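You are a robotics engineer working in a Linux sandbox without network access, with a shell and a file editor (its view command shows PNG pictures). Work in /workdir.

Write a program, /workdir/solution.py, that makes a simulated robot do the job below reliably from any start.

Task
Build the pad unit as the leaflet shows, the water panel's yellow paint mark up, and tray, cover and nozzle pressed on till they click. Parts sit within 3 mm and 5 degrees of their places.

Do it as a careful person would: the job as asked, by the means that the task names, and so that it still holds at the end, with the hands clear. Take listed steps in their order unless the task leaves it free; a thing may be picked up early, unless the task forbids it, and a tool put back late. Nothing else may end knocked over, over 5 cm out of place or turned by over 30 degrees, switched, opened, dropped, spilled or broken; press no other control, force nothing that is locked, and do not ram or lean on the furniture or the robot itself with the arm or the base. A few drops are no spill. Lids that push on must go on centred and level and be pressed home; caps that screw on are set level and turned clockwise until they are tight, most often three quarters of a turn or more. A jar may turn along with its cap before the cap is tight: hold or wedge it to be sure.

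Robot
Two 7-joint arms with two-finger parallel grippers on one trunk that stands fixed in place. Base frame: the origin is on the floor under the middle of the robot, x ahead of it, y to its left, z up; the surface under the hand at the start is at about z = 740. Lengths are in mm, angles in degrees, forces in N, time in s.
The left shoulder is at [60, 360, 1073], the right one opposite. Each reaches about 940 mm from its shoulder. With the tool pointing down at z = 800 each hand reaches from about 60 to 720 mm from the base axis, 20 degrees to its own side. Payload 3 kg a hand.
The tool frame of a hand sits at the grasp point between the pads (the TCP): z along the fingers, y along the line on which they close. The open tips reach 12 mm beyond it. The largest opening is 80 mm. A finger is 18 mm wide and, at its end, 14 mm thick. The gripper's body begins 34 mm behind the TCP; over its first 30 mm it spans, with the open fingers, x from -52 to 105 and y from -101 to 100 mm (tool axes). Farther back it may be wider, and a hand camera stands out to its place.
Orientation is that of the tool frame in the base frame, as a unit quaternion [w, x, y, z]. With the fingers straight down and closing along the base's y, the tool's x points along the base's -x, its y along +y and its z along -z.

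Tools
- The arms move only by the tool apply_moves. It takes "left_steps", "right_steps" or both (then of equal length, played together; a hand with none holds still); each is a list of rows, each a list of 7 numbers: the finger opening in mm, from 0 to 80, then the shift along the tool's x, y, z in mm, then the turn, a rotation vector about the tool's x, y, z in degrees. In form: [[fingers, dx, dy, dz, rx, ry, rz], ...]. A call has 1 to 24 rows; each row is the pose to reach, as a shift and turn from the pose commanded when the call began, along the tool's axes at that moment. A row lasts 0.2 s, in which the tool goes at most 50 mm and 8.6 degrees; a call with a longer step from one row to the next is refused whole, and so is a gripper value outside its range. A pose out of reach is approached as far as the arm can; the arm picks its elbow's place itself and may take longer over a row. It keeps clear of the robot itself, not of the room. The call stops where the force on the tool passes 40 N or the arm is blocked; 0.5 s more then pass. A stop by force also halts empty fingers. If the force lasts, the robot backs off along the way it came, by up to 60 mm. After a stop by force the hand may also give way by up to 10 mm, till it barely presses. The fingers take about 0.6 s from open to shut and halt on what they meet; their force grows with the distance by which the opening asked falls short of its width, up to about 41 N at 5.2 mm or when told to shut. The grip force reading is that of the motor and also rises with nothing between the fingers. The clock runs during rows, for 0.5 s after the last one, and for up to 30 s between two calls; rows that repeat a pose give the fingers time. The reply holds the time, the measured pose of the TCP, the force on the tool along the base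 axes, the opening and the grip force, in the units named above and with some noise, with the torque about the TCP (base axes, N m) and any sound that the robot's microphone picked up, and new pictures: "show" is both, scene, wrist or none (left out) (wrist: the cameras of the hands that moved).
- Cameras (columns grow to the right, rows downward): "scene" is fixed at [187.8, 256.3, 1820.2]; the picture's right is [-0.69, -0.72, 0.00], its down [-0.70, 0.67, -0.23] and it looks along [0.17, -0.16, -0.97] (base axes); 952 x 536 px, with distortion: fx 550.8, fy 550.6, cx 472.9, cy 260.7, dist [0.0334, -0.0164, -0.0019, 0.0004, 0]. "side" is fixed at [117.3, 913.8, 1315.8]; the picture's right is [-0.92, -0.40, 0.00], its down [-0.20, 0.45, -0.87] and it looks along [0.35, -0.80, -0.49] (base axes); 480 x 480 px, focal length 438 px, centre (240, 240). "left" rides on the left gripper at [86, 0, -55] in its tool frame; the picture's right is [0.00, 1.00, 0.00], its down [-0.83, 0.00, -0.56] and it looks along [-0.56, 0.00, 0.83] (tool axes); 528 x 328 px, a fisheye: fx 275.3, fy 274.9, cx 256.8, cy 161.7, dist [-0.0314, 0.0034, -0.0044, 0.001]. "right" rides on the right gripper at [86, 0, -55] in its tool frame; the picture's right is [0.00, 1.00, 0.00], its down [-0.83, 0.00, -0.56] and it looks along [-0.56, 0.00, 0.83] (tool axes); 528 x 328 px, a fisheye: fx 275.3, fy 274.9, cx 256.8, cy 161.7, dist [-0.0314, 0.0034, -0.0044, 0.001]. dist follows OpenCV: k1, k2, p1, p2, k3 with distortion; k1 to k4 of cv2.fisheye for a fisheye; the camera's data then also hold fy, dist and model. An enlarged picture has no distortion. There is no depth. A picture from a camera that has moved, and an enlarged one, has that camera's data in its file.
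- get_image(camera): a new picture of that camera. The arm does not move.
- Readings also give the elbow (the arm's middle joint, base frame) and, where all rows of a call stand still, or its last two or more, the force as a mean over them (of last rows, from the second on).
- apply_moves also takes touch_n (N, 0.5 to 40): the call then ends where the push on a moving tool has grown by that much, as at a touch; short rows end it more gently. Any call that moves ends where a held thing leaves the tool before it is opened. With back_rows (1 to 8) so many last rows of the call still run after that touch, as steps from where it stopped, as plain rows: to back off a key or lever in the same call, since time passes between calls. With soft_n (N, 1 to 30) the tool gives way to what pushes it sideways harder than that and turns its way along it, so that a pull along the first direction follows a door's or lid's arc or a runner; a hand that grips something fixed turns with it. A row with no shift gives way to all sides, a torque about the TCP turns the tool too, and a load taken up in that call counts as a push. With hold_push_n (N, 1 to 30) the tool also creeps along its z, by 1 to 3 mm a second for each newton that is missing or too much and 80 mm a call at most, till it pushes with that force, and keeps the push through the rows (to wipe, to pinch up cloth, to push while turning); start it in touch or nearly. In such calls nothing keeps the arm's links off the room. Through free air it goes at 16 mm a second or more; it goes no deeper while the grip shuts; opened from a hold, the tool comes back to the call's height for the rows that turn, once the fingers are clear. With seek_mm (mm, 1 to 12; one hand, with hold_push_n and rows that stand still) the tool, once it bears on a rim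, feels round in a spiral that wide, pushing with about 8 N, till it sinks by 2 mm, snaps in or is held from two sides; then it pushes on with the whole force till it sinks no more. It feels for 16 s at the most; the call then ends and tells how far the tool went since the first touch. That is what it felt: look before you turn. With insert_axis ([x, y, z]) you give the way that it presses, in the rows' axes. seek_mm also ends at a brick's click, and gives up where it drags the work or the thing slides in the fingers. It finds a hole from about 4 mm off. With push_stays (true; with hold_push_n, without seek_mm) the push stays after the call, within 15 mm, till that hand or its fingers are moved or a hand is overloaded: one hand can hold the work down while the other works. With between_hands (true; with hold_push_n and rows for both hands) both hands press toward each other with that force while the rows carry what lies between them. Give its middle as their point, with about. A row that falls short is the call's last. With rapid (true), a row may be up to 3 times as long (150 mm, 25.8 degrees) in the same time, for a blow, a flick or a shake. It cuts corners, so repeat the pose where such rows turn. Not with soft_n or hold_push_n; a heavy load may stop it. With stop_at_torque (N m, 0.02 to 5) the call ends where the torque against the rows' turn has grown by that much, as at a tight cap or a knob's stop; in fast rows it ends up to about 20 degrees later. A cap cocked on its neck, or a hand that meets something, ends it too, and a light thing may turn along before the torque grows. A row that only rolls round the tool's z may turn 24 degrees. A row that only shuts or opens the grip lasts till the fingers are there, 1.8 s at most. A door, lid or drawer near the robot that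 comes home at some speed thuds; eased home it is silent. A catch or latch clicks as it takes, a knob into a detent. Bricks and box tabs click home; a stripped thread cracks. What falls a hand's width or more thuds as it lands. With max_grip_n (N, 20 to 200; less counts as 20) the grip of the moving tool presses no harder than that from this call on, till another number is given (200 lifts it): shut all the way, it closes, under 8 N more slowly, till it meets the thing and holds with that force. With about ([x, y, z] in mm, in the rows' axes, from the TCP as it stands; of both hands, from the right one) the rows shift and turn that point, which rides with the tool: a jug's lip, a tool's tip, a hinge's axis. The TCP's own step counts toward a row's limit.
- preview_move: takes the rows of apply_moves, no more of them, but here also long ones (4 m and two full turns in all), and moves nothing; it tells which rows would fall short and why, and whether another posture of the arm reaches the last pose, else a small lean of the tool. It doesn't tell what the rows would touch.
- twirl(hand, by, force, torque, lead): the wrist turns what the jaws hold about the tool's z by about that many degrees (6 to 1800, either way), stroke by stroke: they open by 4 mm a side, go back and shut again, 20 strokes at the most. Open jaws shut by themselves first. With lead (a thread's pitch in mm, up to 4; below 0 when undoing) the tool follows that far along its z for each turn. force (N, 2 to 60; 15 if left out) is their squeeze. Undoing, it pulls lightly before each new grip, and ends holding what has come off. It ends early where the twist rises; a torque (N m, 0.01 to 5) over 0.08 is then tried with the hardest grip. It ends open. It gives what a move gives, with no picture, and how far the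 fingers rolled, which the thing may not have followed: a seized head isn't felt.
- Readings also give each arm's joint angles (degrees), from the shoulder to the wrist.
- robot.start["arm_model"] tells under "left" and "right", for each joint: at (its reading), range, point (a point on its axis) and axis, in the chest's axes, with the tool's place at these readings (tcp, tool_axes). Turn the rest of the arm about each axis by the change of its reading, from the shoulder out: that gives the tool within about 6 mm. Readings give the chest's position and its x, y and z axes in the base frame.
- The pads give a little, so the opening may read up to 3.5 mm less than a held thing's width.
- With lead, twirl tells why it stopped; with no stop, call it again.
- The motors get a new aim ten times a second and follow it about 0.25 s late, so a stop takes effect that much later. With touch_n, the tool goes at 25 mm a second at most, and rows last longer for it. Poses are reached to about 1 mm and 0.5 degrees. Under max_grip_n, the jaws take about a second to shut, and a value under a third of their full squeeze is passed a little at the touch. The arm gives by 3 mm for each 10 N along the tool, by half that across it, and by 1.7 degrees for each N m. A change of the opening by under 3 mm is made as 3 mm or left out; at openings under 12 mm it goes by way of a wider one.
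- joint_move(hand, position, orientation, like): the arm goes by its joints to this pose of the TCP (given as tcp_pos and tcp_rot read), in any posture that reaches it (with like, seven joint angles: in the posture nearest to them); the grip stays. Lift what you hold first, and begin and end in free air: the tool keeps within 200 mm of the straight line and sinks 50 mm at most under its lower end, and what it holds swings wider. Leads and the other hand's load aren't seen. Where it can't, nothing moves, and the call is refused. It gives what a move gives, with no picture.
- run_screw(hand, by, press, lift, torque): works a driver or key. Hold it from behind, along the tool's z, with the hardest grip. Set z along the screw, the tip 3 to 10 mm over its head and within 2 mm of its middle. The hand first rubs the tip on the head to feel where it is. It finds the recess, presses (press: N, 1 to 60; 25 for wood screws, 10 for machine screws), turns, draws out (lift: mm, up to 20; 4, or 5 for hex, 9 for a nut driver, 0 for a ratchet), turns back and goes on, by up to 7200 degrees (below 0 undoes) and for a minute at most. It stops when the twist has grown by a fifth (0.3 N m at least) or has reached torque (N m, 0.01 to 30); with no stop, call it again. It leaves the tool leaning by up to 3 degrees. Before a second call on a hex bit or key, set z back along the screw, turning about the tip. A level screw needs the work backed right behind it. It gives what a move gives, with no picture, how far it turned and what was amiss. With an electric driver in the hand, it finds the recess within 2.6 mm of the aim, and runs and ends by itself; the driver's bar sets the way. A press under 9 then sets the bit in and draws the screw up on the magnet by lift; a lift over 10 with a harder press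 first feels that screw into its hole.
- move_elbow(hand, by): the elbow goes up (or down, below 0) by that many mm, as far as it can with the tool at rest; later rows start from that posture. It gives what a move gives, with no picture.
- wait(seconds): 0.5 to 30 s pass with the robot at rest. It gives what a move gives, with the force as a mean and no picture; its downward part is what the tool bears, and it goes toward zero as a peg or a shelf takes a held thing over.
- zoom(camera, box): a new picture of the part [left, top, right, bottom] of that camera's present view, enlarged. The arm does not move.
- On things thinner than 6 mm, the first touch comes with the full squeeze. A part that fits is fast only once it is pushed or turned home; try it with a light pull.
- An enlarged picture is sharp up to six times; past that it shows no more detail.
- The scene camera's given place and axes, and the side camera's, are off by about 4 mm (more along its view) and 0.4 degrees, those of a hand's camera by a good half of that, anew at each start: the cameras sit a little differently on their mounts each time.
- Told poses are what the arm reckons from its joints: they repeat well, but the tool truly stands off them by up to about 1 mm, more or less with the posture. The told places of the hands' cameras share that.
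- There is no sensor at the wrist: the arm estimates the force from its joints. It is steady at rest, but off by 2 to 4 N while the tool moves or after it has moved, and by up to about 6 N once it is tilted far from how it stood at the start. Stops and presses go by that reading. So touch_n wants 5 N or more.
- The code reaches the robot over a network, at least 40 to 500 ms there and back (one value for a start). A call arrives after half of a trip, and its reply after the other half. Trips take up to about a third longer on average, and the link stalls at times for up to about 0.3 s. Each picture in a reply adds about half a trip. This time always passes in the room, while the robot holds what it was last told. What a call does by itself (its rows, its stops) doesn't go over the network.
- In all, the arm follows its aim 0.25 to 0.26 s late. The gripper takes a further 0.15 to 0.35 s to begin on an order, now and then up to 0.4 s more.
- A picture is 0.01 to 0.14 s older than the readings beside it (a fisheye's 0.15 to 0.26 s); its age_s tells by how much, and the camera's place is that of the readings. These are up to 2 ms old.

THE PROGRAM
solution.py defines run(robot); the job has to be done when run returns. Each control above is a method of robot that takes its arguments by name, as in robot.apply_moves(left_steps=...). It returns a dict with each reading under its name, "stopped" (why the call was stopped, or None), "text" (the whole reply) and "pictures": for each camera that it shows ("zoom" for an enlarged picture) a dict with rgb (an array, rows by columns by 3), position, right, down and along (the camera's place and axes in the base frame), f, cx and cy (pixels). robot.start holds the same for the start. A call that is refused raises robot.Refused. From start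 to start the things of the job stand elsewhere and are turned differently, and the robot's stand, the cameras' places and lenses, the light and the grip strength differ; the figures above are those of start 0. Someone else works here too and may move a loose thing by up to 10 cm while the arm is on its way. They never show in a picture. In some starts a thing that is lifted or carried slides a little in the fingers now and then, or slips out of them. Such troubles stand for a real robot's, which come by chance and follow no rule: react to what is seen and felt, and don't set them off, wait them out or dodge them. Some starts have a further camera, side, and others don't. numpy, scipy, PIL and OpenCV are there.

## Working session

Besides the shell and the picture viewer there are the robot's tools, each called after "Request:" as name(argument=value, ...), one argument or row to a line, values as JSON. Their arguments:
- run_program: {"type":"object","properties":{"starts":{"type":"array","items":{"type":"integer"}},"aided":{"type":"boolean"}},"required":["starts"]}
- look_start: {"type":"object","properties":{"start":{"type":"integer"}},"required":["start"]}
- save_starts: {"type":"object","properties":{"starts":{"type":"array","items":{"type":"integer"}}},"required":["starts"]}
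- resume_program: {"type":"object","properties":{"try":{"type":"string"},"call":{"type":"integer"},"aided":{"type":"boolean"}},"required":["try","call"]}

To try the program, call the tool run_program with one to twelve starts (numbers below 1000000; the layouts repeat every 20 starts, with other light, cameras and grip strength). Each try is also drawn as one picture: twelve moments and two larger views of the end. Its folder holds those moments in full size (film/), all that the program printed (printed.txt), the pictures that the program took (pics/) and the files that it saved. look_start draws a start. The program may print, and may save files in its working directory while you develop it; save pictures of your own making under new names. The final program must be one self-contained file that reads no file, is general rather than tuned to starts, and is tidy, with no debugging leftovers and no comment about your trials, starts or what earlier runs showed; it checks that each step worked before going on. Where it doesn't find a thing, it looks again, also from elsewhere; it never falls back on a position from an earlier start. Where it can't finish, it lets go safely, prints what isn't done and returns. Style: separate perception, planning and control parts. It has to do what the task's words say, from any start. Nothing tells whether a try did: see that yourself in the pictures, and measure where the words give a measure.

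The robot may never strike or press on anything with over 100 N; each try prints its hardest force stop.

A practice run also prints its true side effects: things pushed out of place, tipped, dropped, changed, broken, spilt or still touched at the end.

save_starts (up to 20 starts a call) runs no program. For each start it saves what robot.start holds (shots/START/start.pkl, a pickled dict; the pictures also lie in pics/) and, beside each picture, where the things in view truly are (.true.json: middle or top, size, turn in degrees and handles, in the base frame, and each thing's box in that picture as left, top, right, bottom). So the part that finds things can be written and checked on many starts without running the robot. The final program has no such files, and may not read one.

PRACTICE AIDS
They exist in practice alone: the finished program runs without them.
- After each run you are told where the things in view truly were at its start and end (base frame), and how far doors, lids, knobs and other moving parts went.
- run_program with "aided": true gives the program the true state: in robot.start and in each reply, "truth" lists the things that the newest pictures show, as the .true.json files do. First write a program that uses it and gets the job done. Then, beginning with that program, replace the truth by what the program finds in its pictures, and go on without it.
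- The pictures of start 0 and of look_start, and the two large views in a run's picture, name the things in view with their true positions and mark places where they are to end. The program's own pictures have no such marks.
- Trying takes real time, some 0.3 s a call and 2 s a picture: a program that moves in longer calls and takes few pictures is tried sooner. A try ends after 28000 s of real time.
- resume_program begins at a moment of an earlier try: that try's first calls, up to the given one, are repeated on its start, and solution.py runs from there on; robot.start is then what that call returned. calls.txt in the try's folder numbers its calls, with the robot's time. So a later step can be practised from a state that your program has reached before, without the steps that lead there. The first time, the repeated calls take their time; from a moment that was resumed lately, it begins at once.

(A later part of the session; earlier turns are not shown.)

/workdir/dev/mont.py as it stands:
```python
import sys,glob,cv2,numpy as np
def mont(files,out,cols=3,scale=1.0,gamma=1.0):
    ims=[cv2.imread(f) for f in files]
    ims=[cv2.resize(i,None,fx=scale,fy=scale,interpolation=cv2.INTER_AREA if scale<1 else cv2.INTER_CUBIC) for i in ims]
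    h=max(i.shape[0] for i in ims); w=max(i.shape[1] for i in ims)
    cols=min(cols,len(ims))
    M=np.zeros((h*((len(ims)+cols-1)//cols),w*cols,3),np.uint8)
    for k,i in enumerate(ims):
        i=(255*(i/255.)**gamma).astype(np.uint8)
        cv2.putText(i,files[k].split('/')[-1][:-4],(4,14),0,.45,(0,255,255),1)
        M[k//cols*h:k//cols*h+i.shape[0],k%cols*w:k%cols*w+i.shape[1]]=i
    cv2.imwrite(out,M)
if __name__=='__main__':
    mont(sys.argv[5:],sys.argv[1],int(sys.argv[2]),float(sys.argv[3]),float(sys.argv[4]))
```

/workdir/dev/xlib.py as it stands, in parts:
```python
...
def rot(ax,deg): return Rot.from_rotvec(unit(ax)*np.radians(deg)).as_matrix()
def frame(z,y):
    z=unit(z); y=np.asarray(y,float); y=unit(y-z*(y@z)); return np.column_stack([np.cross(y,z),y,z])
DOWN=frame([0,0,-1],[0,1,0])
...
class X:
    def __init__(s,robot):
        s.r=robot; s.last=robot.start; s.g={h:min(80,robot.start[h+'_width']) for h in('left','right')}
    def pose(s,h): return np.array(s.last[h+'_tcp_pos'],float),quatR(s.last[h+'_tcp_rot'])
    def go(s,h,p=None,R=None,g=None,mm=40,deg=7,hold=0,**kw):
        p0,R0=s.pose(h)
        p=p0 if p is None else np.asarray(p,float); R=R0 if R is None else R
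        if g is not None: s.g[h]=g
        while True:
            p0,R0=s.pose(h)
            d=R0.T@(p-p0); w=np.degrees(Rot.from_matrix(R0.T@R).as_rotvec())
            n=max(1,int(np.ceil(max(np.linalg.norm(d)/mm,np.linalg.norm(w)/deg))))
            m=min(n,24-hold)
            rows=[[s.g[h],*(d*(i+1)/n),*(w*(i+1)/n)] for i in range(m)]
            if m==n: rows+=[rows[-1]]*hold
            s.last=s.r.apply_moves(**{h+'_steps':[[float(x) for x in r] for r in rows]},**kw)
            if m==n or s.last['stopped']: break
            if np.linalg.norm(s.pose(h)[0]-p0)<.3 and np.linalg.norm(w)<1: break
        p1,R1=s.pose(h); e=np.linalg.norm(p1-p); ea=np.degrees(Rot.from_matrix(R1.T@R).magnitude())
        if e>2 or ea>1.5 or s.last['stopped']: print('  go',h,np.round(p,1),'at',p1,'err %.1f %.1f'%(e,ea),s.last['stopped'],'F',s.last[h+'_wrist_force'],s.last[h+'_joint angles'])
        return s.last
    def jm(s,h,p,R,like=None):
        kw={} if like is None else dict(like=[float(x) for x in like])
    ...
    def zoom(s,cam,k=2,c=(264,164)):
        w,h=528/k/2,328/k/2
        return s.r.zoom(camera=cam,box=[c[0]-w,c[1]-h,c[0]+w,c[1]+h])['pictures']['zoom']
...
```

View /workdir/v/m.png

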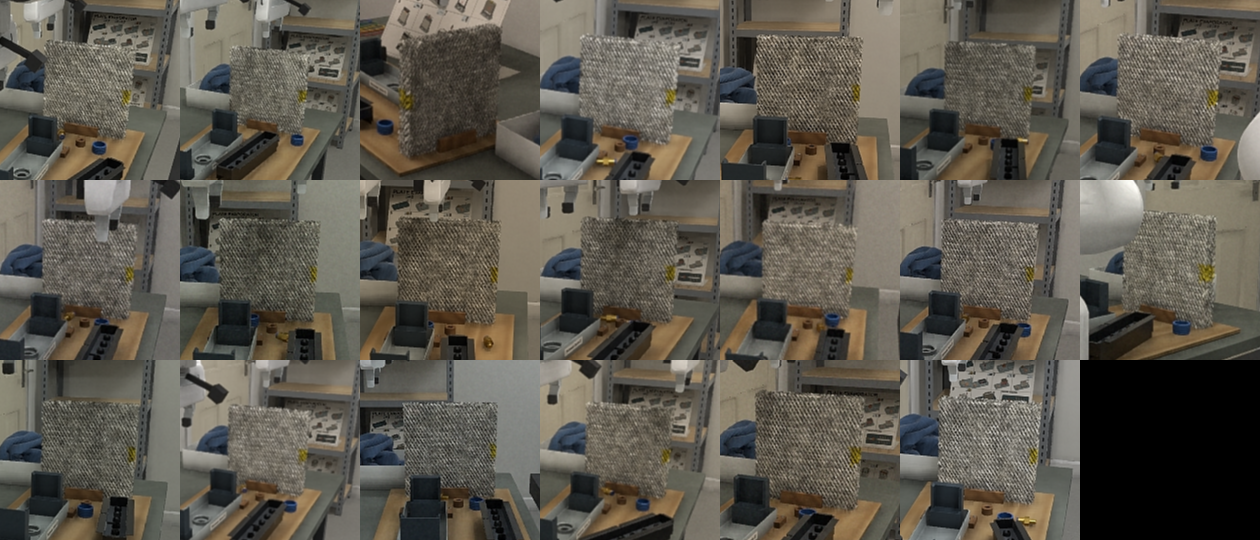

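```bash
cd /workdir; cat >> dev/xlib.py <<'EOF'
    def say(s,tag,h):
        r=s.last
        snd=[l for l in r['text'].split('\n') if not any(l.startswith(k) for k in ('time','left_','right_','chest','left joints','right joints'))]
        print(tag,'t',r.get('time'),r[h+'_tcp_pos'],'F',r[h+'_wrist_force'],'M',r[h+'_moment'],'w',r[h+'_width'],r[h+'_grasp_force'],'q',np.round(r[h+'_joint angles']).astype(int).tolist(),r['stopped'],snd)
    def truth(s,*names):
        for t in s.last.get('truth',[]):
            if any(n in t['name'] for n in names): print('   T',{k:v for k,v in t.items() if k not in('box','size')})
    def pic(s,cam):
        r=s.r.get_image(camera=cam); return r
    def zoomat(s,cam,P,k):
        c=s.r.get_image(camera=cam)['pictures'][cam]
        d=np.asarray(P,float)-c['position']; v=np.array([d@c['right'],d@c['down']])/(d@c['along'])
        if c.get('model')=='fisheye':
            r=np.linalg.norm(v); v=v*np.arctan(r)/r
        u=c['f']*v+[c['cx'],c['cy']]; H,W=c['rgb'].shape[:2]
        if c.get('model')=='fisheye': H=W
        r=s.r.zoom(camera=cam,box=[float(x) for x in (u[0]-W/k/2,u[1]-H/k/2,u[0]+W/k/2,u[1]+H/k/2)])
        if 'truth' in r: s.last['truth']=r['truth']
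        return r
EOF
cat > dev/e4.py <<'EOF'
def run(robot):
    x=X(robot); bx,by=530,-20; X0,Y0=bx+60,by-45
    print(robot.start.keys())
    x.go('left',[450,300,1150],DOWN)
    G=rot([0,0,1],-90)@DOWN
    x.go('right',[464,-275,1100],G,g=60)
    x.go('right',[464,-275,800],G)
    x.go('right',[464,-275,772],G,mm=10); x.say('at','right')
    x.go('right',g=0,max_grip_n=25); x.say('grip','right')
    x.go('right',[464,-275,920],G); x.say('lift','right')
    x.go('right',[X0,Y0,920],DOWN)
    x.go('right',[X0,Y0,800],DOWN); x.say('above','right')
    x.zoomat('right',[X0,Y0,770],2.5)
    x.go('right',[X0,Y0,765],DOWN,mm=3,touch_n=6); x.say('down','right')
    x.go('right',g=52); x.go('right',[X0,Y0,920],DOWN)
    x.zoomat('right',[X0,Y0,770],4); x.truth('strainer')
    x.go('right',[X0-150,Y0-250,1150],DOWN,g=80)
    G=rot([0,0,1],180)@DOWN; s=112
    P=np.array([bx-133+s,by+277-127.5,801.])
    x.go('left',[450,200,1100],rot([0,0,1],-90)@DOWN); x.say('turn','left')
    x.go('left',P+[0,0,100],G,g=45); x.say('turn','left')
    x.go('left',P,G,mm=20); x.say('at','left')
    x.go('left',g=0,max_grip_n=200); x.say('grip','left')
    x.zoomat('left',P,2)
    x.go('left',P+[0,0,40],G,mm=10,hold=3); x.say('lift','left')
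    x.zoomat('side',[bx,by+277,820],3); x.truth('frame')
    x.go('left',P+[0,0,250],G,mm=25,hold=3); x.say('lift','left')
    U=rot([0,1,0],-90)@G
    x.go('left',[X0-21.5,Y0-127.5+130,797+s+150],U,mm=20,deg=4,hold=3); x.say('upright','left')
    x.go('left',[X0-21.5,Y0-127.5,797+s+95],U,mm=20,deg=4,hold=3); x.say('over','left')
    x.zoomat('side',[X0,Y0,980],2); x.truth('frame')
    x.zoomat('scene',[X0,Y0,980],3)
    x.pic('left')
EOF
cat dev/xlib.py dev/e4.py > solution.py
```

```text
(no output)
```

Request:
run_program(
  starts=[7],
  aided=true,
)

```text
start 7: the program crashed; ended at 37 s after 22 calls; force stops 0; side effects: pad short frame is still touched; picture: runs/006_start7/film.png
truly, at the start (base frame, mm): drain strainer middle [464.0, -275.0, 764.0], turned -105.0 degrees; short pad frame middle [529.0, 257.0, 780.0], turned -90.0 degrees; small water panel middle [530.0, -380.0, 878.0], turned -31.0 degrees; black water tray middle [430.0, -65.0, 777.0], turned -90.0 degrees; splash cover middle [555.0, 257.0, 765.0], turned 0.0 degrees; feed nozzle middle [560.0, -312.0, 762.0], turned -16.0 degrees; pad kit board middle [530.0, -20.0, 761.0], turned -90.0 degrees; drain base middle [590.0, -65.0, 804.0], turned -90.0 degrees
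truly, at the end (base frame, mm): drain strainer middle [590.0, -65.0, 770.0], turned -15.0 degrees; short pad frame middle [529.0, 259.0, 782.0], turned -90.0 degrees; small water panel middle [530.0, -380.0, 878.0], turned -142.0 degrees; black water tray middle [430.0, -65.0, 777.0], turned -90.0 degrees; splash cover middle [555.0, 257.0, 765.0], turned 0.0 degrees; feed nozzle middle [560.0, -312.0, 762.0], turned -16.0 degrees; pad kit board middle [530.0, -20.0, 761.0], turned -90.0 degrees; drain base middle [590.0, -65.0, 804.0], turned -90.0 degrees; pad leaflet middle [848.0, 132.0, 873.0], turned -99.0 degrees; red plug middle [624.0, 438.0, 747.0], turned -90.0 degrees; red plug middle [624.0, 462.0, 747.0], turned -90.0 degrees; yellow plug middle [624.0, 485.0, 747.0], turned -90.0 degrees; yellow plug middle [624.0, 509.0, 747.0], turned -90.0 degrees; green plug middle [624.0, 532.0, 747.0], turned -90.0 degrees; red lead middle [781.0, 451.0, 743.0]; green plug middle [624.0, 556.0, 747.0], turned -90.0 degrees
15] None []
  go right [ 464. -275.  920.] at [ 463.1 -275.1  911.1] err 8.9 1.9 None F [0.4, 1.3, -1.2] [-2.6, -6.0, 14.7, 152.3, 3.7, 35.3, 99.0]
lift t 12.5 [463.1, -275.1, 911.1] F [0.4, 1.3, -1.2] M [-0.22, 0.0, -0.06] w 35.9 23.8 q [-3, -6, 15, 152, 4, 35, 99] None []
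above t 17.2 [589.6, -65.6, 801.0] F [-0.4, -0.2, 1.4] M [-0.02, 0.14, -0.07] w 35.9 22.8 q [8, 36, 20, 113, -21, 34, 43] None []
  go right [590. -65. 765.] at [589.6 -65.1 788. ] err 23.0 0.3 stopped in row 6 (right hand): the force on the tool changed by as much as was asked; the commanded pose now lies on the row's line, as far along as the tool got F [0.4, -0.4, 1.8] [9.2, 37.7, 19.6, 112.8, -21.8, 33.1, 43.5]
down t 19.8 [589.6, -65.1, 788.0] F [0.4, -0.4, 1.8] M [-0.11, 0.12, 0.03] w 35.9 23.5 q [9, 38, 20, 113, -22, 33, 44] stopped in row 6 (right hand): the force on the tool changed by as much as was asked; the commanded pose now lies on the row's line, as far along as the tool got ["stopped in row 6 (right hand): the force on the tool changed by as much as was asked; the commanded pose now lies on the row's line, as far along as the tool got"]
   T {'name': 'drain strainer', 'centre': [590.0, -65.0, 770.0], 'yaw': -15.0, 'tilt': 0, 'foot_top_z': [758.0, 782.0]}
turn t 29.4 [449.7, 200.3, 1100.1] F [0.2, 0.4, -0.5] M [-0.19, 0.26, 0.12] w 80.0 0.0 q [39, -24, -15, 138, -7, 65, -62] None []
turn t 32.8 [509.8, 128.6, 901.3] F [-0.3, 0.7, 0.8] M [-0.11, 0.13, 0.19] w 44.9 0.1 q [48, 9, -20, 136, 6, 36, -157] None []
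at t 34.7 [509.4, 129.6, 801.3] F [0.2, 0.4, 0.3] M [0.11, 0.18, 0.21] w 44.9 0.1 q [45, 24, -16, 135, 17, 23, -165] None []
grip t 36.7 [509.2, 129.6, 801.5] F [-0.6, 0.8, 1.6] M [-0.12, 0.5, 0.25] w 12.1 30.1 q [45, 23, -16, 135, 17, 23, -166] None []
Traceback (most recent call last):
  File "solution.py", line 91, in run
    x.zoomat('left',P,2)
    ~~~~~~~~^^^^^^^^^^^^
  File "solution.py", line 65, in zoomat
    r=s.r.zoom(camera=cam,box=[float(x) for x in (u[0]-W/k/2,u[1]-H/k/2,u[0]+W/k/2,u[1]+H/k/2)])
Refused: 405.0707316995078 is not a number from 0 to 328
```

```bash
cd /workdir; R=$(ls -d runs/* | tail -1); head -8 $R/printed.txt | cut -c1-400; cat $R/calls.txt | cut -c1-150; ls $R/pics | grep png | tr '\n' ' '; python3 dev/mont.py v/m.png 3 0.7 0.8 $(ls $R/pics/*zoom.png | head -9) $(ls $R/pics/*left.png | tail -1)
```

```text
dict_keys(['stopped', 'text', 'time', 'left_tcp_pos', 'left_tcp_rot', 'left_wrist_force', 'left_moment', 'left_width', 'left_grasp_force', 'left_joint angles', 'left_elbow', 'right_tcp_pos', 'right_tcp_rot', 'right_wrist_force', 'right_moment', 'right_width', 'right_grasp_force', 'right_joint angles', 'right_elbow', 'chest position', 'chest axes', 'truth', 'pictures', 'arm_model'])
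  go right [ 464. -275.  772.] at [ 465.  -274.6  781.7] err 9.8 1.3 None F [-6.4, -3.0, 24.7] [0.4, 17.8, 7.9, 151.9, -17.9, 9.7, 115.7]
at t 9.0 [465.0, -274.6, 781.7] F [-6.4, -3.0, 24.7] M [-0.28, -0.43, -0.29] w 58.9 0.1 q [0, 18, 8, 152, -18, 10, 116] None []
  go right [ 465.  -274.6  781.7] at [ 469.8 -274.6  781.4] err 4.8 0.5 None F [3.9, -2.3, 20.4] [0.2, 18.2, 8.0, 151.4, -17.7, 9.2, 115.3]
grip t 10.9 [469.8, -274.6, 781.4] F [3.9, -2.3, 20.4] M [-0.33, -0.43, -0.19] w 35.9 23.5 q [0, 18, 8, 151, -18, 9, 115] None []
  go right [ 464. -275.  920.] at [ 463.1 -275.1  911.1] err 8.9 1.9 None F [0.4, 1.3, -1.2] [-2.6, -6.0, 14.7, 152.3, 3.7, 35.3, 99.0]
lift t 12.5 [463.1, -275.1, 911.1] F [0.4, 1.3, -1.2] M [-0.22, 0.0, -0.06] w 35.9 23.8 q [-3, -6, 15, 152, 4, 35, 99] None []
above t 17.2 [589.6, -65.6, 801.0] F [-0.4, -0.2, 1.4] M [-0.02, 0.14, -0.07] w 35.9 22.8 q [8, 36, 20, 113, -21, 34, 43] None []
1 2.1 s apply_moves
2 5.4 s apply_moves
3 7.7 s apply_moves
4 9.0 s apply_moves
5 10.9 s apply_moves
6 12.5 s apply_moves
7 15.8 s apply_moves
8 17.2 s apply_moves
9 17.4 s get_image
10 17.7 s zoom
11 19.8 s apply_moves
12 21.2 s apply_moves
13 22.7 s apply_moves
14 22.9 s get_image
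15 23.2 s zoom
16 26.1 s apply_moves
17 29.4 s apply_moves
18 32.8 s apply_moves
19 34.7 s apply_moves
20 36.7 s apply_moves
21 37.0 s get_image
000_left.png 000_right.png 000_scene.png 000_side.png 012_right.png 013_zoom.png 018_right.png 019_zoom.png 027_left.png 
```

View /workdir/v/m.png

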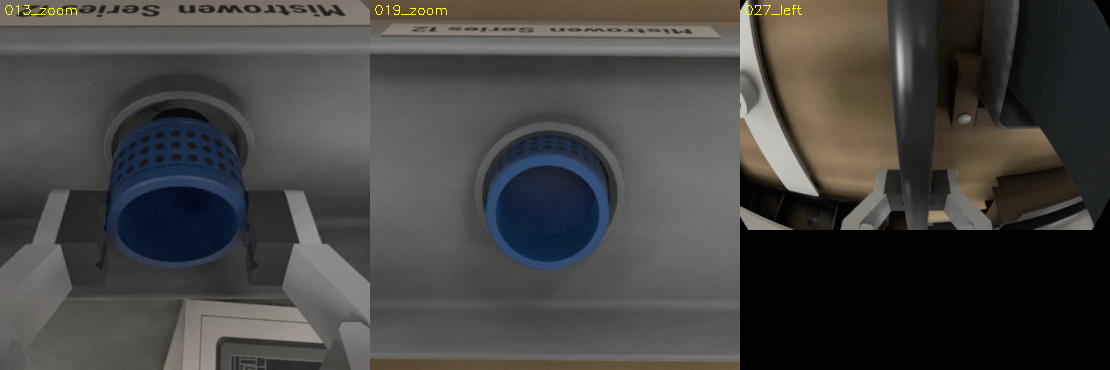

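```bash
cd /workdir; python3 - <<'EOF'
s=open('dev/xlib.py').read()
s=s.replace("""        if c.get('model')=='fisheye': H=W
        r=s.r.zoom(camera=cam,box=[float(x) for x in (u[0]-W/k/2,u[1]-H/k/2,u[0]+W/k/2,u[1]+H/k/2)])""","""        u=np.clip(u,[W/k/2,H/k/2],[W-W/k/2,H-H/k/2])
        r=s.r.zoom(camera=cam,box=[float(x) for x in (u[0]-W/k/2,u[1]-H/k/2,u[0]+W/k/2,u[1]+H/k/2)])""")
s=s.replace("s.r=robot; s.last=robot.start; s.g={h:min(80,robot.start[h+'_width']) for h in('left','right')}","s.r=robot; s.last=robot.start; s.g={h:(0 if robot.start[h+'_grasp_force']>8 else min(80,robot.start[h+'_width'])) for h in('left','right')}")
s=s.replace("""r['stopped'],snd)""","""[l[:150] for l in snd])""").replace("s.last['stopped'],'F'","(s.last['stopped'] or '')[:90],'F'").replace(",s.last[h+'_joint angles'])\n        return s.last",")\n        return s.last")
open('dev/xlib.py','w').write(s)
EOF
cat > dev/e5.py <<'EOF'
def run(robot):
    x=X(robot); bx,by=530,-20; X0,Y0=bx+60,by-45
    G=rot([0,0,1],180)@DOWN; s=112
    P=np.array([bx-133+s,by+277-127.5,801.])
    x.go('left',P+[0,0,40],G,mm=10,hold=3); x.say('lift','left')
    x.zoomat('side',[bx,by+277,820],3); x.truth('frame')
    x.go('left',P+[0,0,250],G,mm=25,hold=3); x.say('lift','left')
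    x.zoomat('side',[bx,by+277,1020],2.5); x.truth('frame')
    U=rot([0,1,0],-90)@G
    x.go('left',[X0-21.5,Y0-127.5+130,797+s+150],U,mm=20,deg=4,hold=3); x.say('upright','left')
    x.go('left',[X0-21.5,Y0-127.5,797+s+95],U,mm=20,deg=4,hold=3); x.say('over','left')
    x.zoomat('side',[X0,Y0,980],2); x.truth('frame')
    x.zoomat('scene',[X0,Y0,980],3)
    x.pic('left')
EOF
cat dev/xlib.py dev/e5.py > solution.py
cat > last.sh <<'EOF'
#!/bin/bash
# montage of zoom pics of last run: last.sh cols scale gamma [pattern]
cd /workdir; R=$(ls -d runs/* | tail -1); echo $R; ls $R/pics | grep png | grep -v ^000 | tr '\n' ' '
python3 dev/mont.py v/m.png ${1:-3} ${2:-1} ${3:-0.8} $(ls $R/pics/*.png | grep -v /000_ | grep -E "${4:-zoom}")
EOF
chmod +x last.sh
```

```text
(no output)
```

Request:
resume_program(
  try="006_start7",
  call=20,
  aided=true,
)

```text
start 7: the program ran to its end; ended at 55 s after 14 calls; force stops 0; side effects: pad short frame is still touched; picture: runs/007_start7/film.png
truly, at the start (base frame, mm): drain strainer middle [464.0, -275.0, 764.0], turned -105.0 degrees; short pad frame middle [529.0, 257.0, 780.0], turned -90.0 degrees; small water panel middle [530.0, -380.0, 878.0], turned -31.0 degrees; black water tray middle [430.0, -65.0, 777.0], turned -90.0 degrees; splash cover middle [555.0, 257.0, 765.0], turned 0.0 degrees; feed nozzle middle [560.0, -312.0, 762.0], turned -16.0 degrees; pad kit board middle [530.0, -20.0, 761.0], turned -90.0 degrees; drain base middle [590.0, -65.0, 804.0], turned -90.0 degrees
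truly, at the end (base frame, mm): drain strainer middle [590.0, -65.0, 770.0], turned -15.0 degrees; short pad frame middle [587.0, -63.0, 1024.0], turned -89.0 degrees; small water panel middle [530.0, -380.0, 878.0], turned -34.0 degrees; black water tray middle [430.0, -65.0, 777.0], turned -90.0 degrees; splash cover middle [555.0, 257.0, 765.0], turned 0.0 degrees; feed nozzle middle [560.0, -312.0, 762.0], turned -16.0 degrees; drain base middle [590.0, -65.0, 804.0], turned -90.0 degrees; pad kit board middle [530.0, -20.0, 761.0], turned -90.0 degrees
lift t 38.9 [509.6, 129.4, 840.3] F [1.0, 0.1, -3.1] M [-0.23, 0.13, 0.1] w 12.1 30.1 q [50, 18, -21, 136, 13, 28, -162] []
   T {'name': 'short pad frame', 'centre': [530.0, 259.0, 822.0], 'yaw': -90.0, 'tilt': 90, 'foot_top_z': [790.0, 854.0]}
lift t 42.7 [508.4, 128.7, 1051.3] F [0.0, -0.4, -3.7] M [-0.12, 0.13, 0.1] w 12.1 30.6 q [51, -7, -23, 129, -3, 57, -150] []
   T {'name': 'short pad frame', 'centre': [529.0, 258.0, 1033.0], 'yaw': -90.0, 'tilt': 90, 'foot_top_z': [1001.0, 1065.0]}
upright t 50.1 [568.1, -62.8, 1059.3] F [-0.7, 0.4, -2.4] M [-0.31, -0.07, 0.29] w 12.1 30.4 q [57, 15, -6, 123, -120, 64, -35] []
over t 53.0 [568.8, -192.3, 1003.4] F [-0.3, 0.8, -1.5] M [-0.48, -0.01, 0.15] w 12.1 30.3 q [60, 35, -2, 100, -113, 68, -41] []
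   T {'name': 'short pad frame', 'centre': [587.0, -63.0, 1024.0], 'yaw': -89.0, 'tilt': 0, 'foot_top_z': [869.0, 1179.0]}
```

```bash
cd /workdir; ./last.sh 2 1 0.7
```

```text
runs/007_start7
029_side.png 030_zoom.png 033_side.png 034_zoom.png 039_side.png 041_zoom.png 042_scene.png 043_zoom.png 044_left.png 
```

View /workdir/v/m.png

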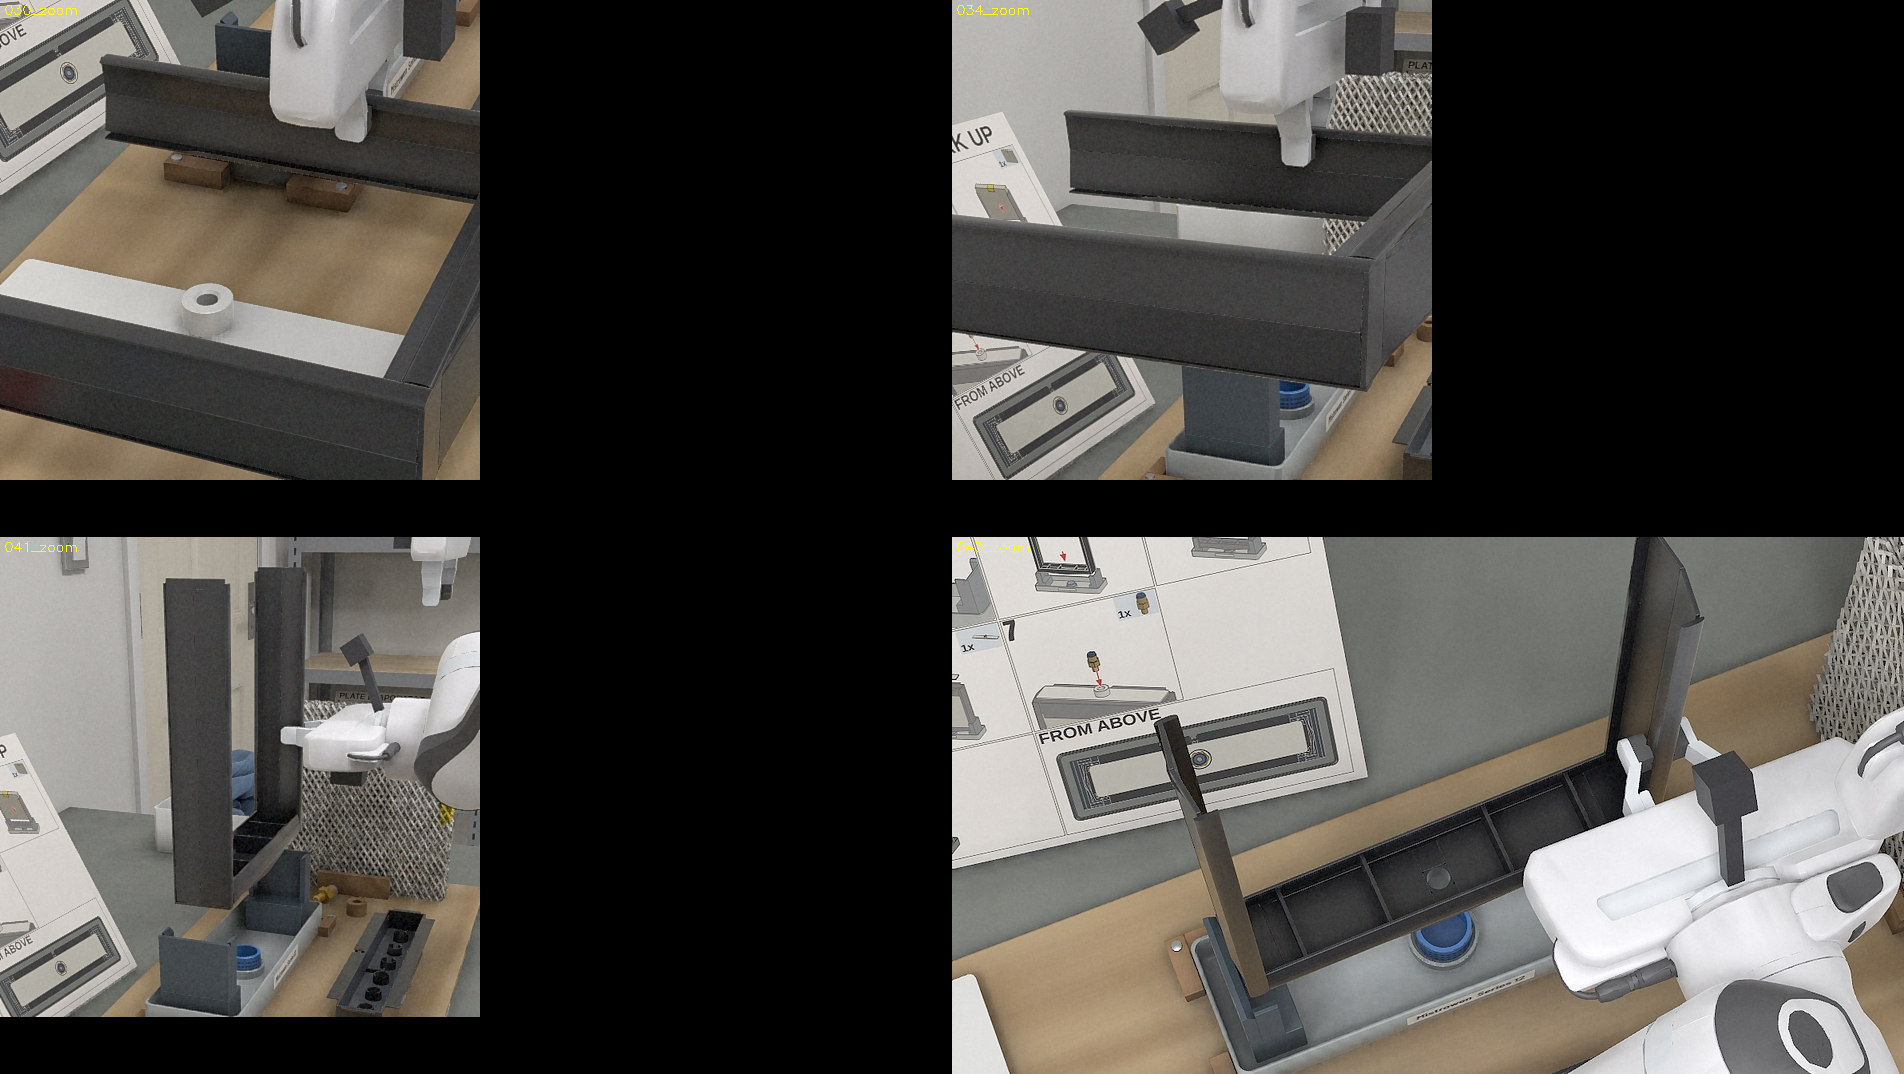

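```bash
cd /workdir; cat > dev/e5.py <<'EOF'
def run(robot):
    x=X(robot); bx,by=530,-20; X0,Y0=bx+60,by-45
    G=rot([0,0,1],180)@DOWN; s=112
    U=rot([0,0,1],-1.3)@rot([0,1,0],-90)@G
    P=np.array([X0-21.5,Y0-127.5-2,797+s])
    x.go('left',P+[0,0,70],U,mm=10); x.say('over','left')
    x.go('left',P+[0,0,-10],U,mm=5,touch_n=10); x.say('down','left')
    x.zoomat('side',[X0,Y0,900],3); x.truth('frame')
    x.go('left',g=35); x.say('open','left')
    p,R=x.pose('left')
    x.go('left',p+[-70,0,20],U); x.go('left',p+[-110,200,200],U)
    x.go('left',[400,250,1200],rot([0,0,1],-90)@DOWN,g=80)
    x.zoomat('side',[X0,Y0,900],3); x.truth('frame')
    # panel
    P=np.array([bx-60,by-360,985.])
    x.go('right',P+[0,0,100],DOWN,g=70); x.go('right',P,DOWN,mm=20); x.say('at','right')
    x.go('right',g=0,max_grip_n=200); x.say('grip','right')
    x.go('right',P+[0,0,60],DOWN,mm=12,hold=3); x.say('lift','right'); x.zoomat('side',P-[0,0,50],2.5); x.truth('panel')
    x.go('right',P+[60,0,330],DOWN,mm=25,hold=3); x.say('lift','right')
    F=frame([0,1,0],[1,0,0])
    x.go('right',[X0,Y0-106.5-120,1085+183+50],F,mm=20,deg=4); x.say('turn','right')
    x.go('right',[X0,Y0-106.5,1085+183+15],F,mm=20,deg=4,hold=3); x.say('over','right')
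    x.zoomat('side',[X0,Y0,1130],2); x.truth('panel')
    x.zoomat('scene',[X0,Y0,1130],2.5)
EOF
cat dev/xlib.py dev/e5.py > solution.py
```

```text
(no output)
```

```bash
cd /workdir; tail -3 runs/007_start7/calls.txt
```

```text
32 53.9 s get_image
33 54.2 s zoom
34 54.5 s get_image
```

Request:
resume_program(
  try="007_start7",
  call=29,
  aided=true,
)

```text
start 7: the program ran to its end; ended at 92 s after 24 calls; force stops 0; side effects: pad base tipped; pad panel is still touched; picture: runs/008_start7/film.png
truly, at the start (base frame, mm): drain strainer middle [464.0, -275.0, 764.0], turned -105.0 degrees; short pad frame middle [529.0, 257.0, 780.0], turned -90.0 degrees; small water panel middle [530.0, -380.0, 878.0], turned -31.0 degrees; black water tray middle [430.0, -65.0, 777.0], turned -90.0 degrees; splash cover middle [555.0, 257.0, 765.0], turned 0.0 degrees; feed nozzle middle [560.0, -312.0, 762.0], turned -16.0 degrees; pad kit board middle [530.0, -20.0, 761.0], turned -90.0 degrees; drain base middle [590.0, -65.0, 804.0], turned -90.0 degrees
truly, at the end (base frame, mm): drain strainer middle [590.0, -9.0, 863.0], turned -12.0 degrees; short pad frame middle [590.0, 91.0, 993.0], turned -89.0 degrees; small water panel middle [591.0, -112.0, 1187.0], turned -91.0 degrees; black water tray middle [430.0, -44.0, 777.0], turned -90.0 degrees; splash cover middle [554.0, 278.0, 765.0], turned 0.0 degrees; feed nozzle middle [561.0, -291.0, 762.0], turned -16.0 degrees
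over t 54.3 [568.2, -194.5, 978.6] F [-1.3, 1.1, -1.3] M [-0.42, 0.19, 0.17] w 12.1 29.9 q [60, 38, -2, 99, -114, 68, -38] []
  go left [ 568.5 -194.5  899. ] at [ 569.4 -195.   913.7] err 14.7 0.2 stopped in row 16 (left hand): the force on the tool changed by as much as was asked; the  F [-1.1, 0.3, 2.2]
down t 58.1 [569.4, -195.0, 913.7] F [-1.1, 0.3, 2.2] M [-0.33, 0.36, 0.29] w 12.1 29.7 q [60, 46, -2, 96, -116, 70, -34] ["stopped in row 16 (left hand): the force on the tool changed by as much as was asked; the commanded pose now lies on the row's line, as far along as t"]
   T {'name': 'short pad frame', 'centre': [590.0, -66.0, 934.0], 'yaw': -90.0, 'tilt': 0, 'foot_top_z': [779.0, 1088.0]}
  go left [ 569.4 -195.   913.7] at [ 567.2 -199.   915.1] err 4.8 0.5  F [-0.1, -8.7, 0.8]
open t 60.1 [567.2, -199.0, 915.1] F [-0.1, -8.7, 0.8] M [-0.1, 0.05, 0.22] w 33.5 0.2 q [61, 45, -2, 96, -116, 70, -34] []
  go left [ 497.2 -199.   935.1] at [ 499.3 -194.   932.8] err 5.9 0.2  F [0.7, 0.7, 0.2]
   T {'name': 'short pad frame', 'centre': [589.0, -60.0, 933.0], 'yaw': -90.0, 'tilt': 0, 'foot_top_z': [779.0, 1088.0]}
at t 71.4 [469.6, -379.8, 985.5] F [1.0, -0.1, 1.6] M [-0.14, 0.04, 0.07] w 71.8 0.1 q [-11, -17, 9, 151, 3, 46, -5] []
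grip t 73.4 [469.8, -380.1, 985.0] F [0.8, -0.2, 1.3] M [-0.13, 0.01, -0.02] w 41.0 30.1 q [-11, -17, 9, 151, 3, 46, -5] []
lift t 76.0 [470.4, -380.1, 1045.3] F [0.1, 0.1, -1.2] M [-0.19, 0.14, 0.04] w 41.0 30.0 q [-11, -22, 8, 146, 4, 56, -6] []
   T {'name': 'small water panel', 'centre': [530.0, -378.0, 939.0], 'yaw': -86.0, 'tilt': 90, 'foot_top_z': [812.0, 1066.0]}
lift t 80.3 [529.3, -379.9, 1314.6] F [-0.5, 0.2, -2.4] M [0.0, 0.12, -0.13] w 41.0 29.9 q [-11, -13, 7, 97, 2, 96, -3] []
turn t 87.9 [589.7, -293.2, 1318.8] F [0.4, -4.1, 5.3] M [-0.86, -0.18, 0.25] w 41.0 30.3 q [-18, -1, 0, 110, 85, 106, 71] []
  go right [ 590.  -171.5 1283. ] at [ 590.1 -176.8 1290.2] err 8.9 2.3  F [-0.9, -13.7, 18.9]
over t 90.6 [590.1, -176.8, 1290.2] F [-0.9, -13.7, 18.9] M [-2.08, -0.12, 0.27] w 41.0 29.6 q [-10, -4, 8, 116, 87, 92, 68] []
   T {'name': 'small water panel', 'centre': [591.0, -112.0, 1187.0], 'yaw': -91.0, 'tilt': 28, 'foot_top_z': [1019.0, 1356.0]}
```

```bash
cd /workdir; ./last.sh 3 0.7 0.7;  tail -6 $(ls -d runs/* | tail -1)/calls.txt
```

```text
runs/008_start7
044_side.png 045_zoom.png 052_side.png 053_zoom.png 059_side.png 060_zoom.png 067_side.png 068_zoom.png 070_scene.png 071_zoom.png 48 87.9 s apply_moves
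49 90.6 s apply_moves
50 90.8 s get_image
51 91.2 s zoom
52 91.5 s get_image
53 91.8 s zoom
```

View /workdir/v/m.png

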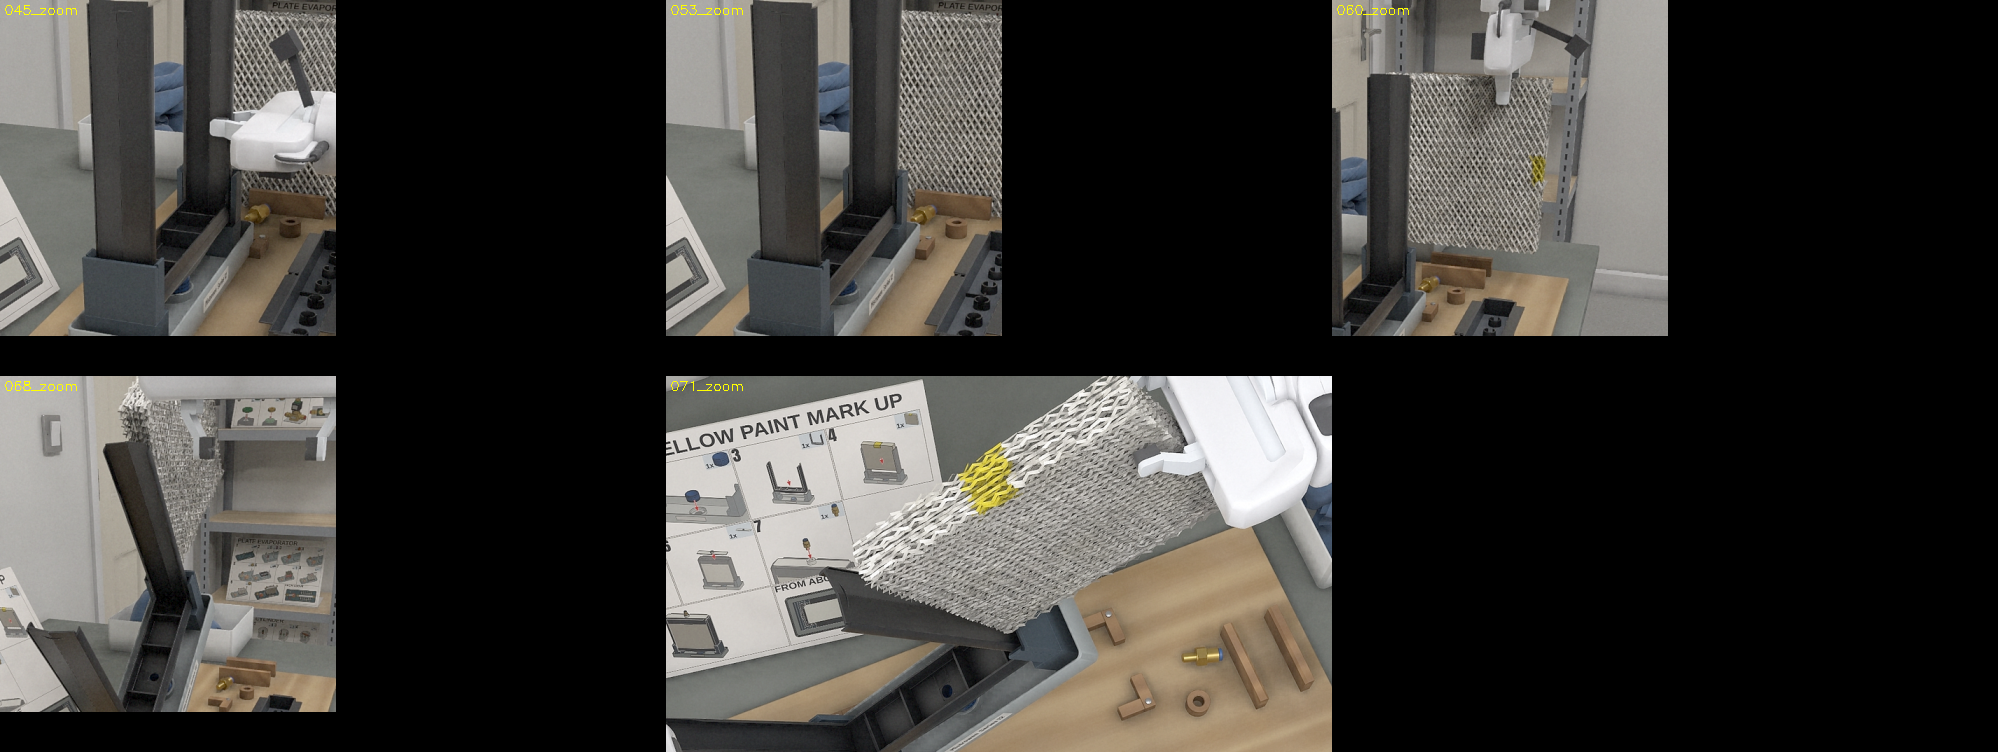

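```bash
cd /workdir; sed -n 28,36p runs/008_start7/calls.txt; cat > dev/e5.py <<'EOF'
def run(robot):
    x=X(robot); bx,by=530,-20; X0,Y0=bx+60,by-45
    p,R=x.pose('left')
    x.say('now','left')
    x.zoom('left',3,(257,250))
    x.zoomat('scene',p,6)
    for g in (14,18,24,35):
        x.go('left',g=g); x.say('open','left')
        x.zoom('left',3,(257,250)); x.pic('side'); 
        r=x.pic('scene'); x.last['truth']=r['truth']; x.truth('frame','base','board')
EOF
cat dev/xlib.py dev/e5.py > solution.py
```

```text
28 50.1 s apply_moves
29 53.0 s apply_moves
30 54.3 s apply_moves
31 58.1 s apply_moves
32 58.3 s get_image
33 58.6 s zoom
34 60.1 s apply_moves
35 61.2 s apply_moves
36 63.3 s apply_moves
```

Request:
resume_program(
  try="008_start7",
  call=31,
  aided=true,
)

```text
start 7: the program ran to its end; ended at 69 s after 19 calls; force stops 0; side effects: none; picture: runs/009_start7/film.png
truly, at the start (base frame, mm): drain strainer middle [464.0, -275.0, 764.0], turned -105.0 degrees; short pad frame middle [529.0, 257.0, 780.0], turned -90.0 degrees; small water panel middle [530.0, -380.0, 878.0], turned -31.0 degrees; black water tray middle [430.0, -65.0, 777.0], turned -90.0 degrees; splash cover middle [555.0, 257.0, 765.0], turned 0.0 degrees; feed nozzle middle [560.0, -312.0, 762.0], turned -16.0 degrees; pad kit board middle [530.0, -20.0, 761.0], turned -90.0 degrees; drain base middle [590.0, -65.0, 804.0], turned -90.0 degrees
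truly, at the end (base frame, mm): drain strainer middle [590.0, -64.0, 770.0], turned -15.0 degrees; short pad frame middle [590.0, -63.0, 933.0], turned -90.0 degrees; small water panel middle [530.0, -380.0, 878.0], turned -26.0 degrees; black water tray middle [430.0, -65.0, 777.0], turned -90.0 degrees; splash cover middle [555.0, 258.0, 765.0], turned 0.0 degrees; feed nozzle middle [560.0, -312.0, 762.0], turned -16.0 degrees; drain base middle [590.0, -64.0, 804.0], turned -90.0 degrees; pad kit board middle [530.0, -19.0, 761.0], turned -90.0 degrees; blue work t-shirt middle [758.0, -558.0, 788.0], its own corners (two of the hem, then the upper outer ends) [[749.0, -464.0, 749.0], [777.0, -568.0, 746.0], [628.0, -477.0, 756.0], [817.0, -489.0, 745.0]], the middle of its top edge [726.0, -667.0, 749.0], 12% lying open; pad leaflet middle [848.0, 132.0, 873.0], turned -99.0 degrees; white laundry tote middle [735.0, -566.0, 777.0], turned -180.0 degrees
now t 58.1 [569.4, -195.0, 913.9] F [-1.1, 0.3, 2.2] M [-0.33, 0.36, 0.29] w 12.1 29.6 q [60, 46, -2, 96, -116, 70, -34] ["stopped in row 16 (left hand): the force on the tool changed by as much as was asked; the commanded pose now lies on the row's line, as far along as t"]
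open t 60.8 [568.3, -194.3, 913.7] F [-1.1, -0.9, 2.2] M [-0.06, -0.06, 0.32] w 13.7 0.0 q [60, 45, -2, 96, -116, 70, -33] []
   T {'name': 'short pad frame', 'centre': [590.0, -65.0, 933.0], 'yaw': -90.0, 'tilt': 0, 'foot_top_z': [779.0, 1088.0]}
   T {'name': 'drain base', 'centre': [590.0, -64.0, 804.0], 'yaw': -90.0, 'tilt': 0, 'foot_top_z': [752.0, 857.0]}
   T {'name': 'pad kit board', 'centre': [530.0, -20.0, 761.0], 'yaw': -90.0, 'tilt': 0, 'foot_top_z': [740.0, 782.0]}
open t 62.8 [568.7, -194.9, 913.8] F [-1.0, -0.8, 1.1] M [-0.16, 0.02, 0.33] w 17.6 0.0 q [60, 45, -2, 96, -116, 70, -33] []
   T {'name': 'short pad frame', 'centre': [591.0, -63.0, 933.0], 'yaw': -90.0, 'tilt': 0, 'foot_top_z': [779.0, 1088.0]}
   T {'name': 'drain base', 'centre': [590.0, -64.0, 804.0], 'yaw': -90.0, 'tilt': 0, 'foot_top_z': [752.0, 857.0]}
   T {'name': 'pad kit board', 'centre': [530.0, -20.0, 761.0], 'yaw': -90.0, 'tilt': 0, 'foot_top_z': [740.0, 782.0]}
open t 65.5 [567.9, -196.4, 913.9] F [-0.3, -3.4, 0.4] M [-0.15, 0.04, 0.28] w 23.0 0.0 q [60, 45, -2, 96, -116, 70, -34] []
   T {'name': 'short pad frame', 'centre': [590.0, -63.0, 933.0], 'yaw': -90.0, 'tilt': 0, 'foot_top_z': [779.0, 1088.0]}
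   T {'name': 'drain base', 'centre': [590.0, -64.0, 804.0], 'yaw': -90.0, 'tilt': 0, 'foot_top_z': [752.0, 857.0]}
   T {'name': 'pad kit board', 'centre': [530.0, -19.0, 761.0], 'yaw': -90.0, 'tilt': 0, 'foot_top_z': [740.0, 782.0]}
  go left [ 567.9 -196.4  913.9] at [ 568.9 -194.6  913.5] err 2.1 0.0  F [-0.7, -0.9, 0.3]
open t 67.7 [568.9, -194.6, 913.5] F [-0.7, -0.9, 0.3] M [-0.17, -0.02, 0.32] w 34.7 0.1 q [60, 45, -2, 96, -116, 70, -33] []
   T {'name': 'short pad frame', 'centre': [590.0, -63.0, 933.0], 'yaw': -90.0, 'tilt': 0, 'foot_top_z': [779.0, 1088.0]}
   T {'name': 'drain base', 'centre': [590.0, -64.0, 804.0], 'yaw': -90.0, 'tilt': 0, 'foot_top_z': [752.0, 857.0]}
   T {'name': 'pad kit board', 'centre': [530.0, -19.0, 761.0], 'yaw': -90.0, 'tilt': 0, 'foot_top_z': [740.0, 782.0]}
```

```bash
cd /workdir; ./last.sh 3 0.7 0.6
```

```text
runs/009_start7
045_zoom.png 046_scene.png 047_zoom.png 049_zoom.png 050_side.png 051_scene.png 053_zoom.png 054_side.png 055_scene.png 057_zoom.png 058_side.png 059_scene.png 061_zoom.png 062_side.png 063_scene.png 
```

View /workdir/v/m.png

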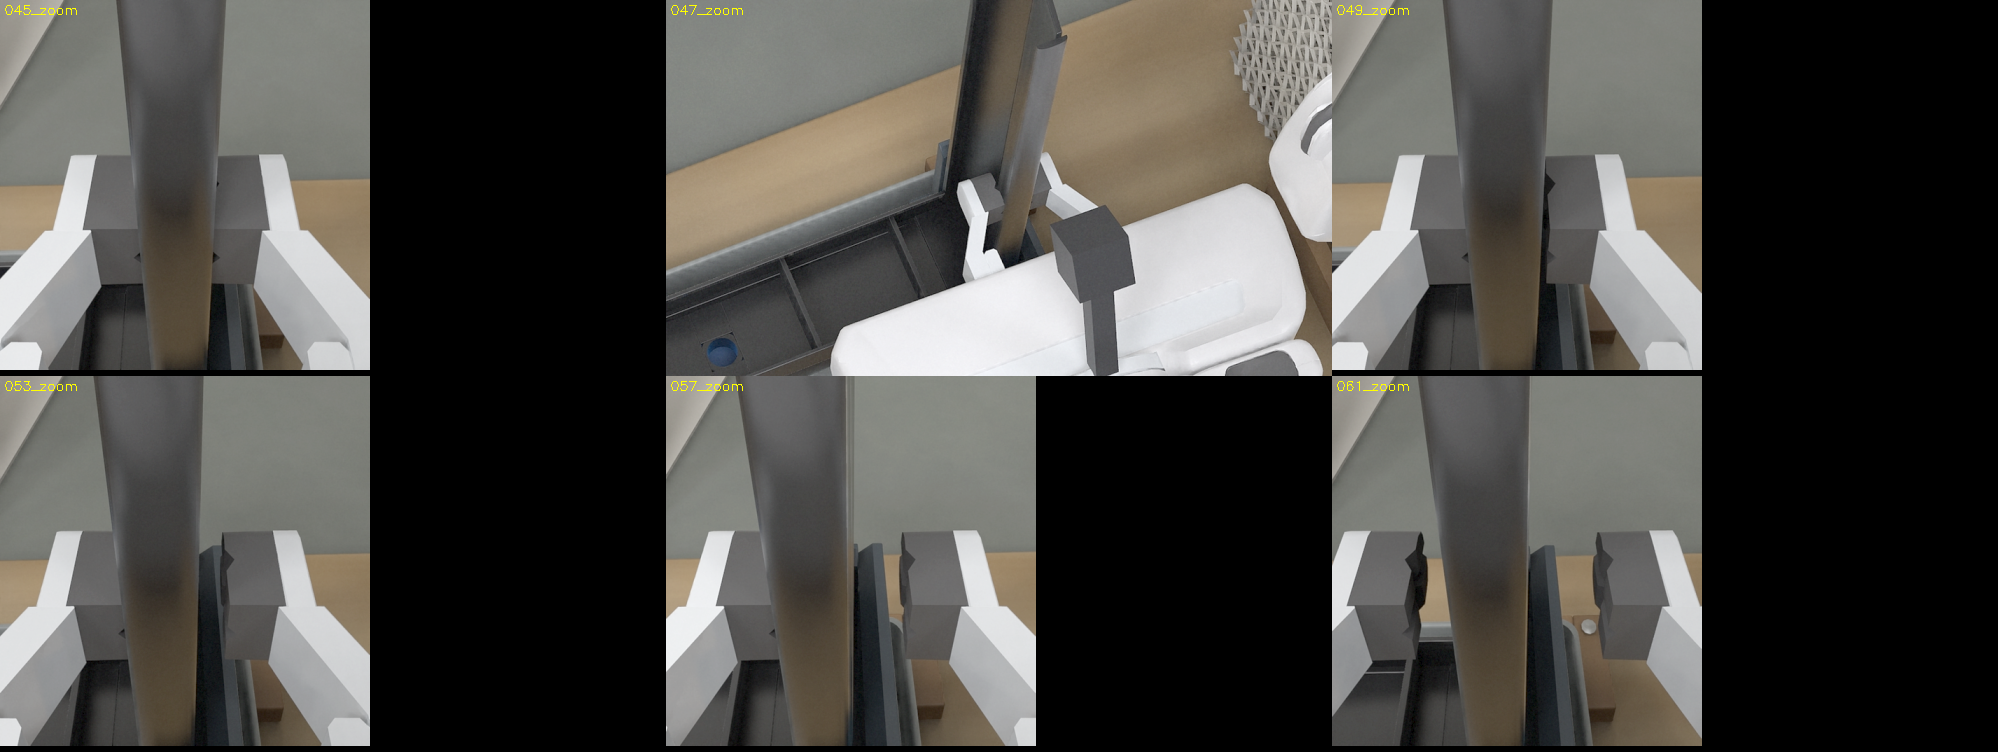

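```bash
cd /workdir; cat > dev/e5.py <<'EOF'
def run(robot):
    x=X(robot); bx,by=530,-20; X0,Y0=bx+60,by-45
    G=rot([0,0,1],180)@DOWN; s=112
    def fr():
        r=robot.get_image(camera='side'); t=[t for t in r['truth'] if 'frame' in t['name']][0]; return t
    for z in (804,806.5,811,783,790):
        t=fr(); P=np.array([bx-133+s,t['centre'][1]-(127.5 if z>795 else 133),z])
        x.go('left',P,G,g=50,mm=15)
        x.go('left',P,G,g=0,max_grip_n=200)
        x.go('left',P+[0,0,20],G,mm=7,hold=2); w=x.last['left_width']; u=fr()
        x.zoom('left',3,(257,250))
        x.go('left',P,G,mm=5); v=fr()
        x.go('left',P,G,g=50); e=fr()
        print(z,'w',w,'before',t['centre'],t['yaw'],'lifted',u['centre'],u['foot_top_z'],u['yaw'],'down',v['centre'],'open',e['centre'],e['yaw'])
EOF
cat dev/xlib.py dev/e5.py > solution.py
```

```text
(no output)
```

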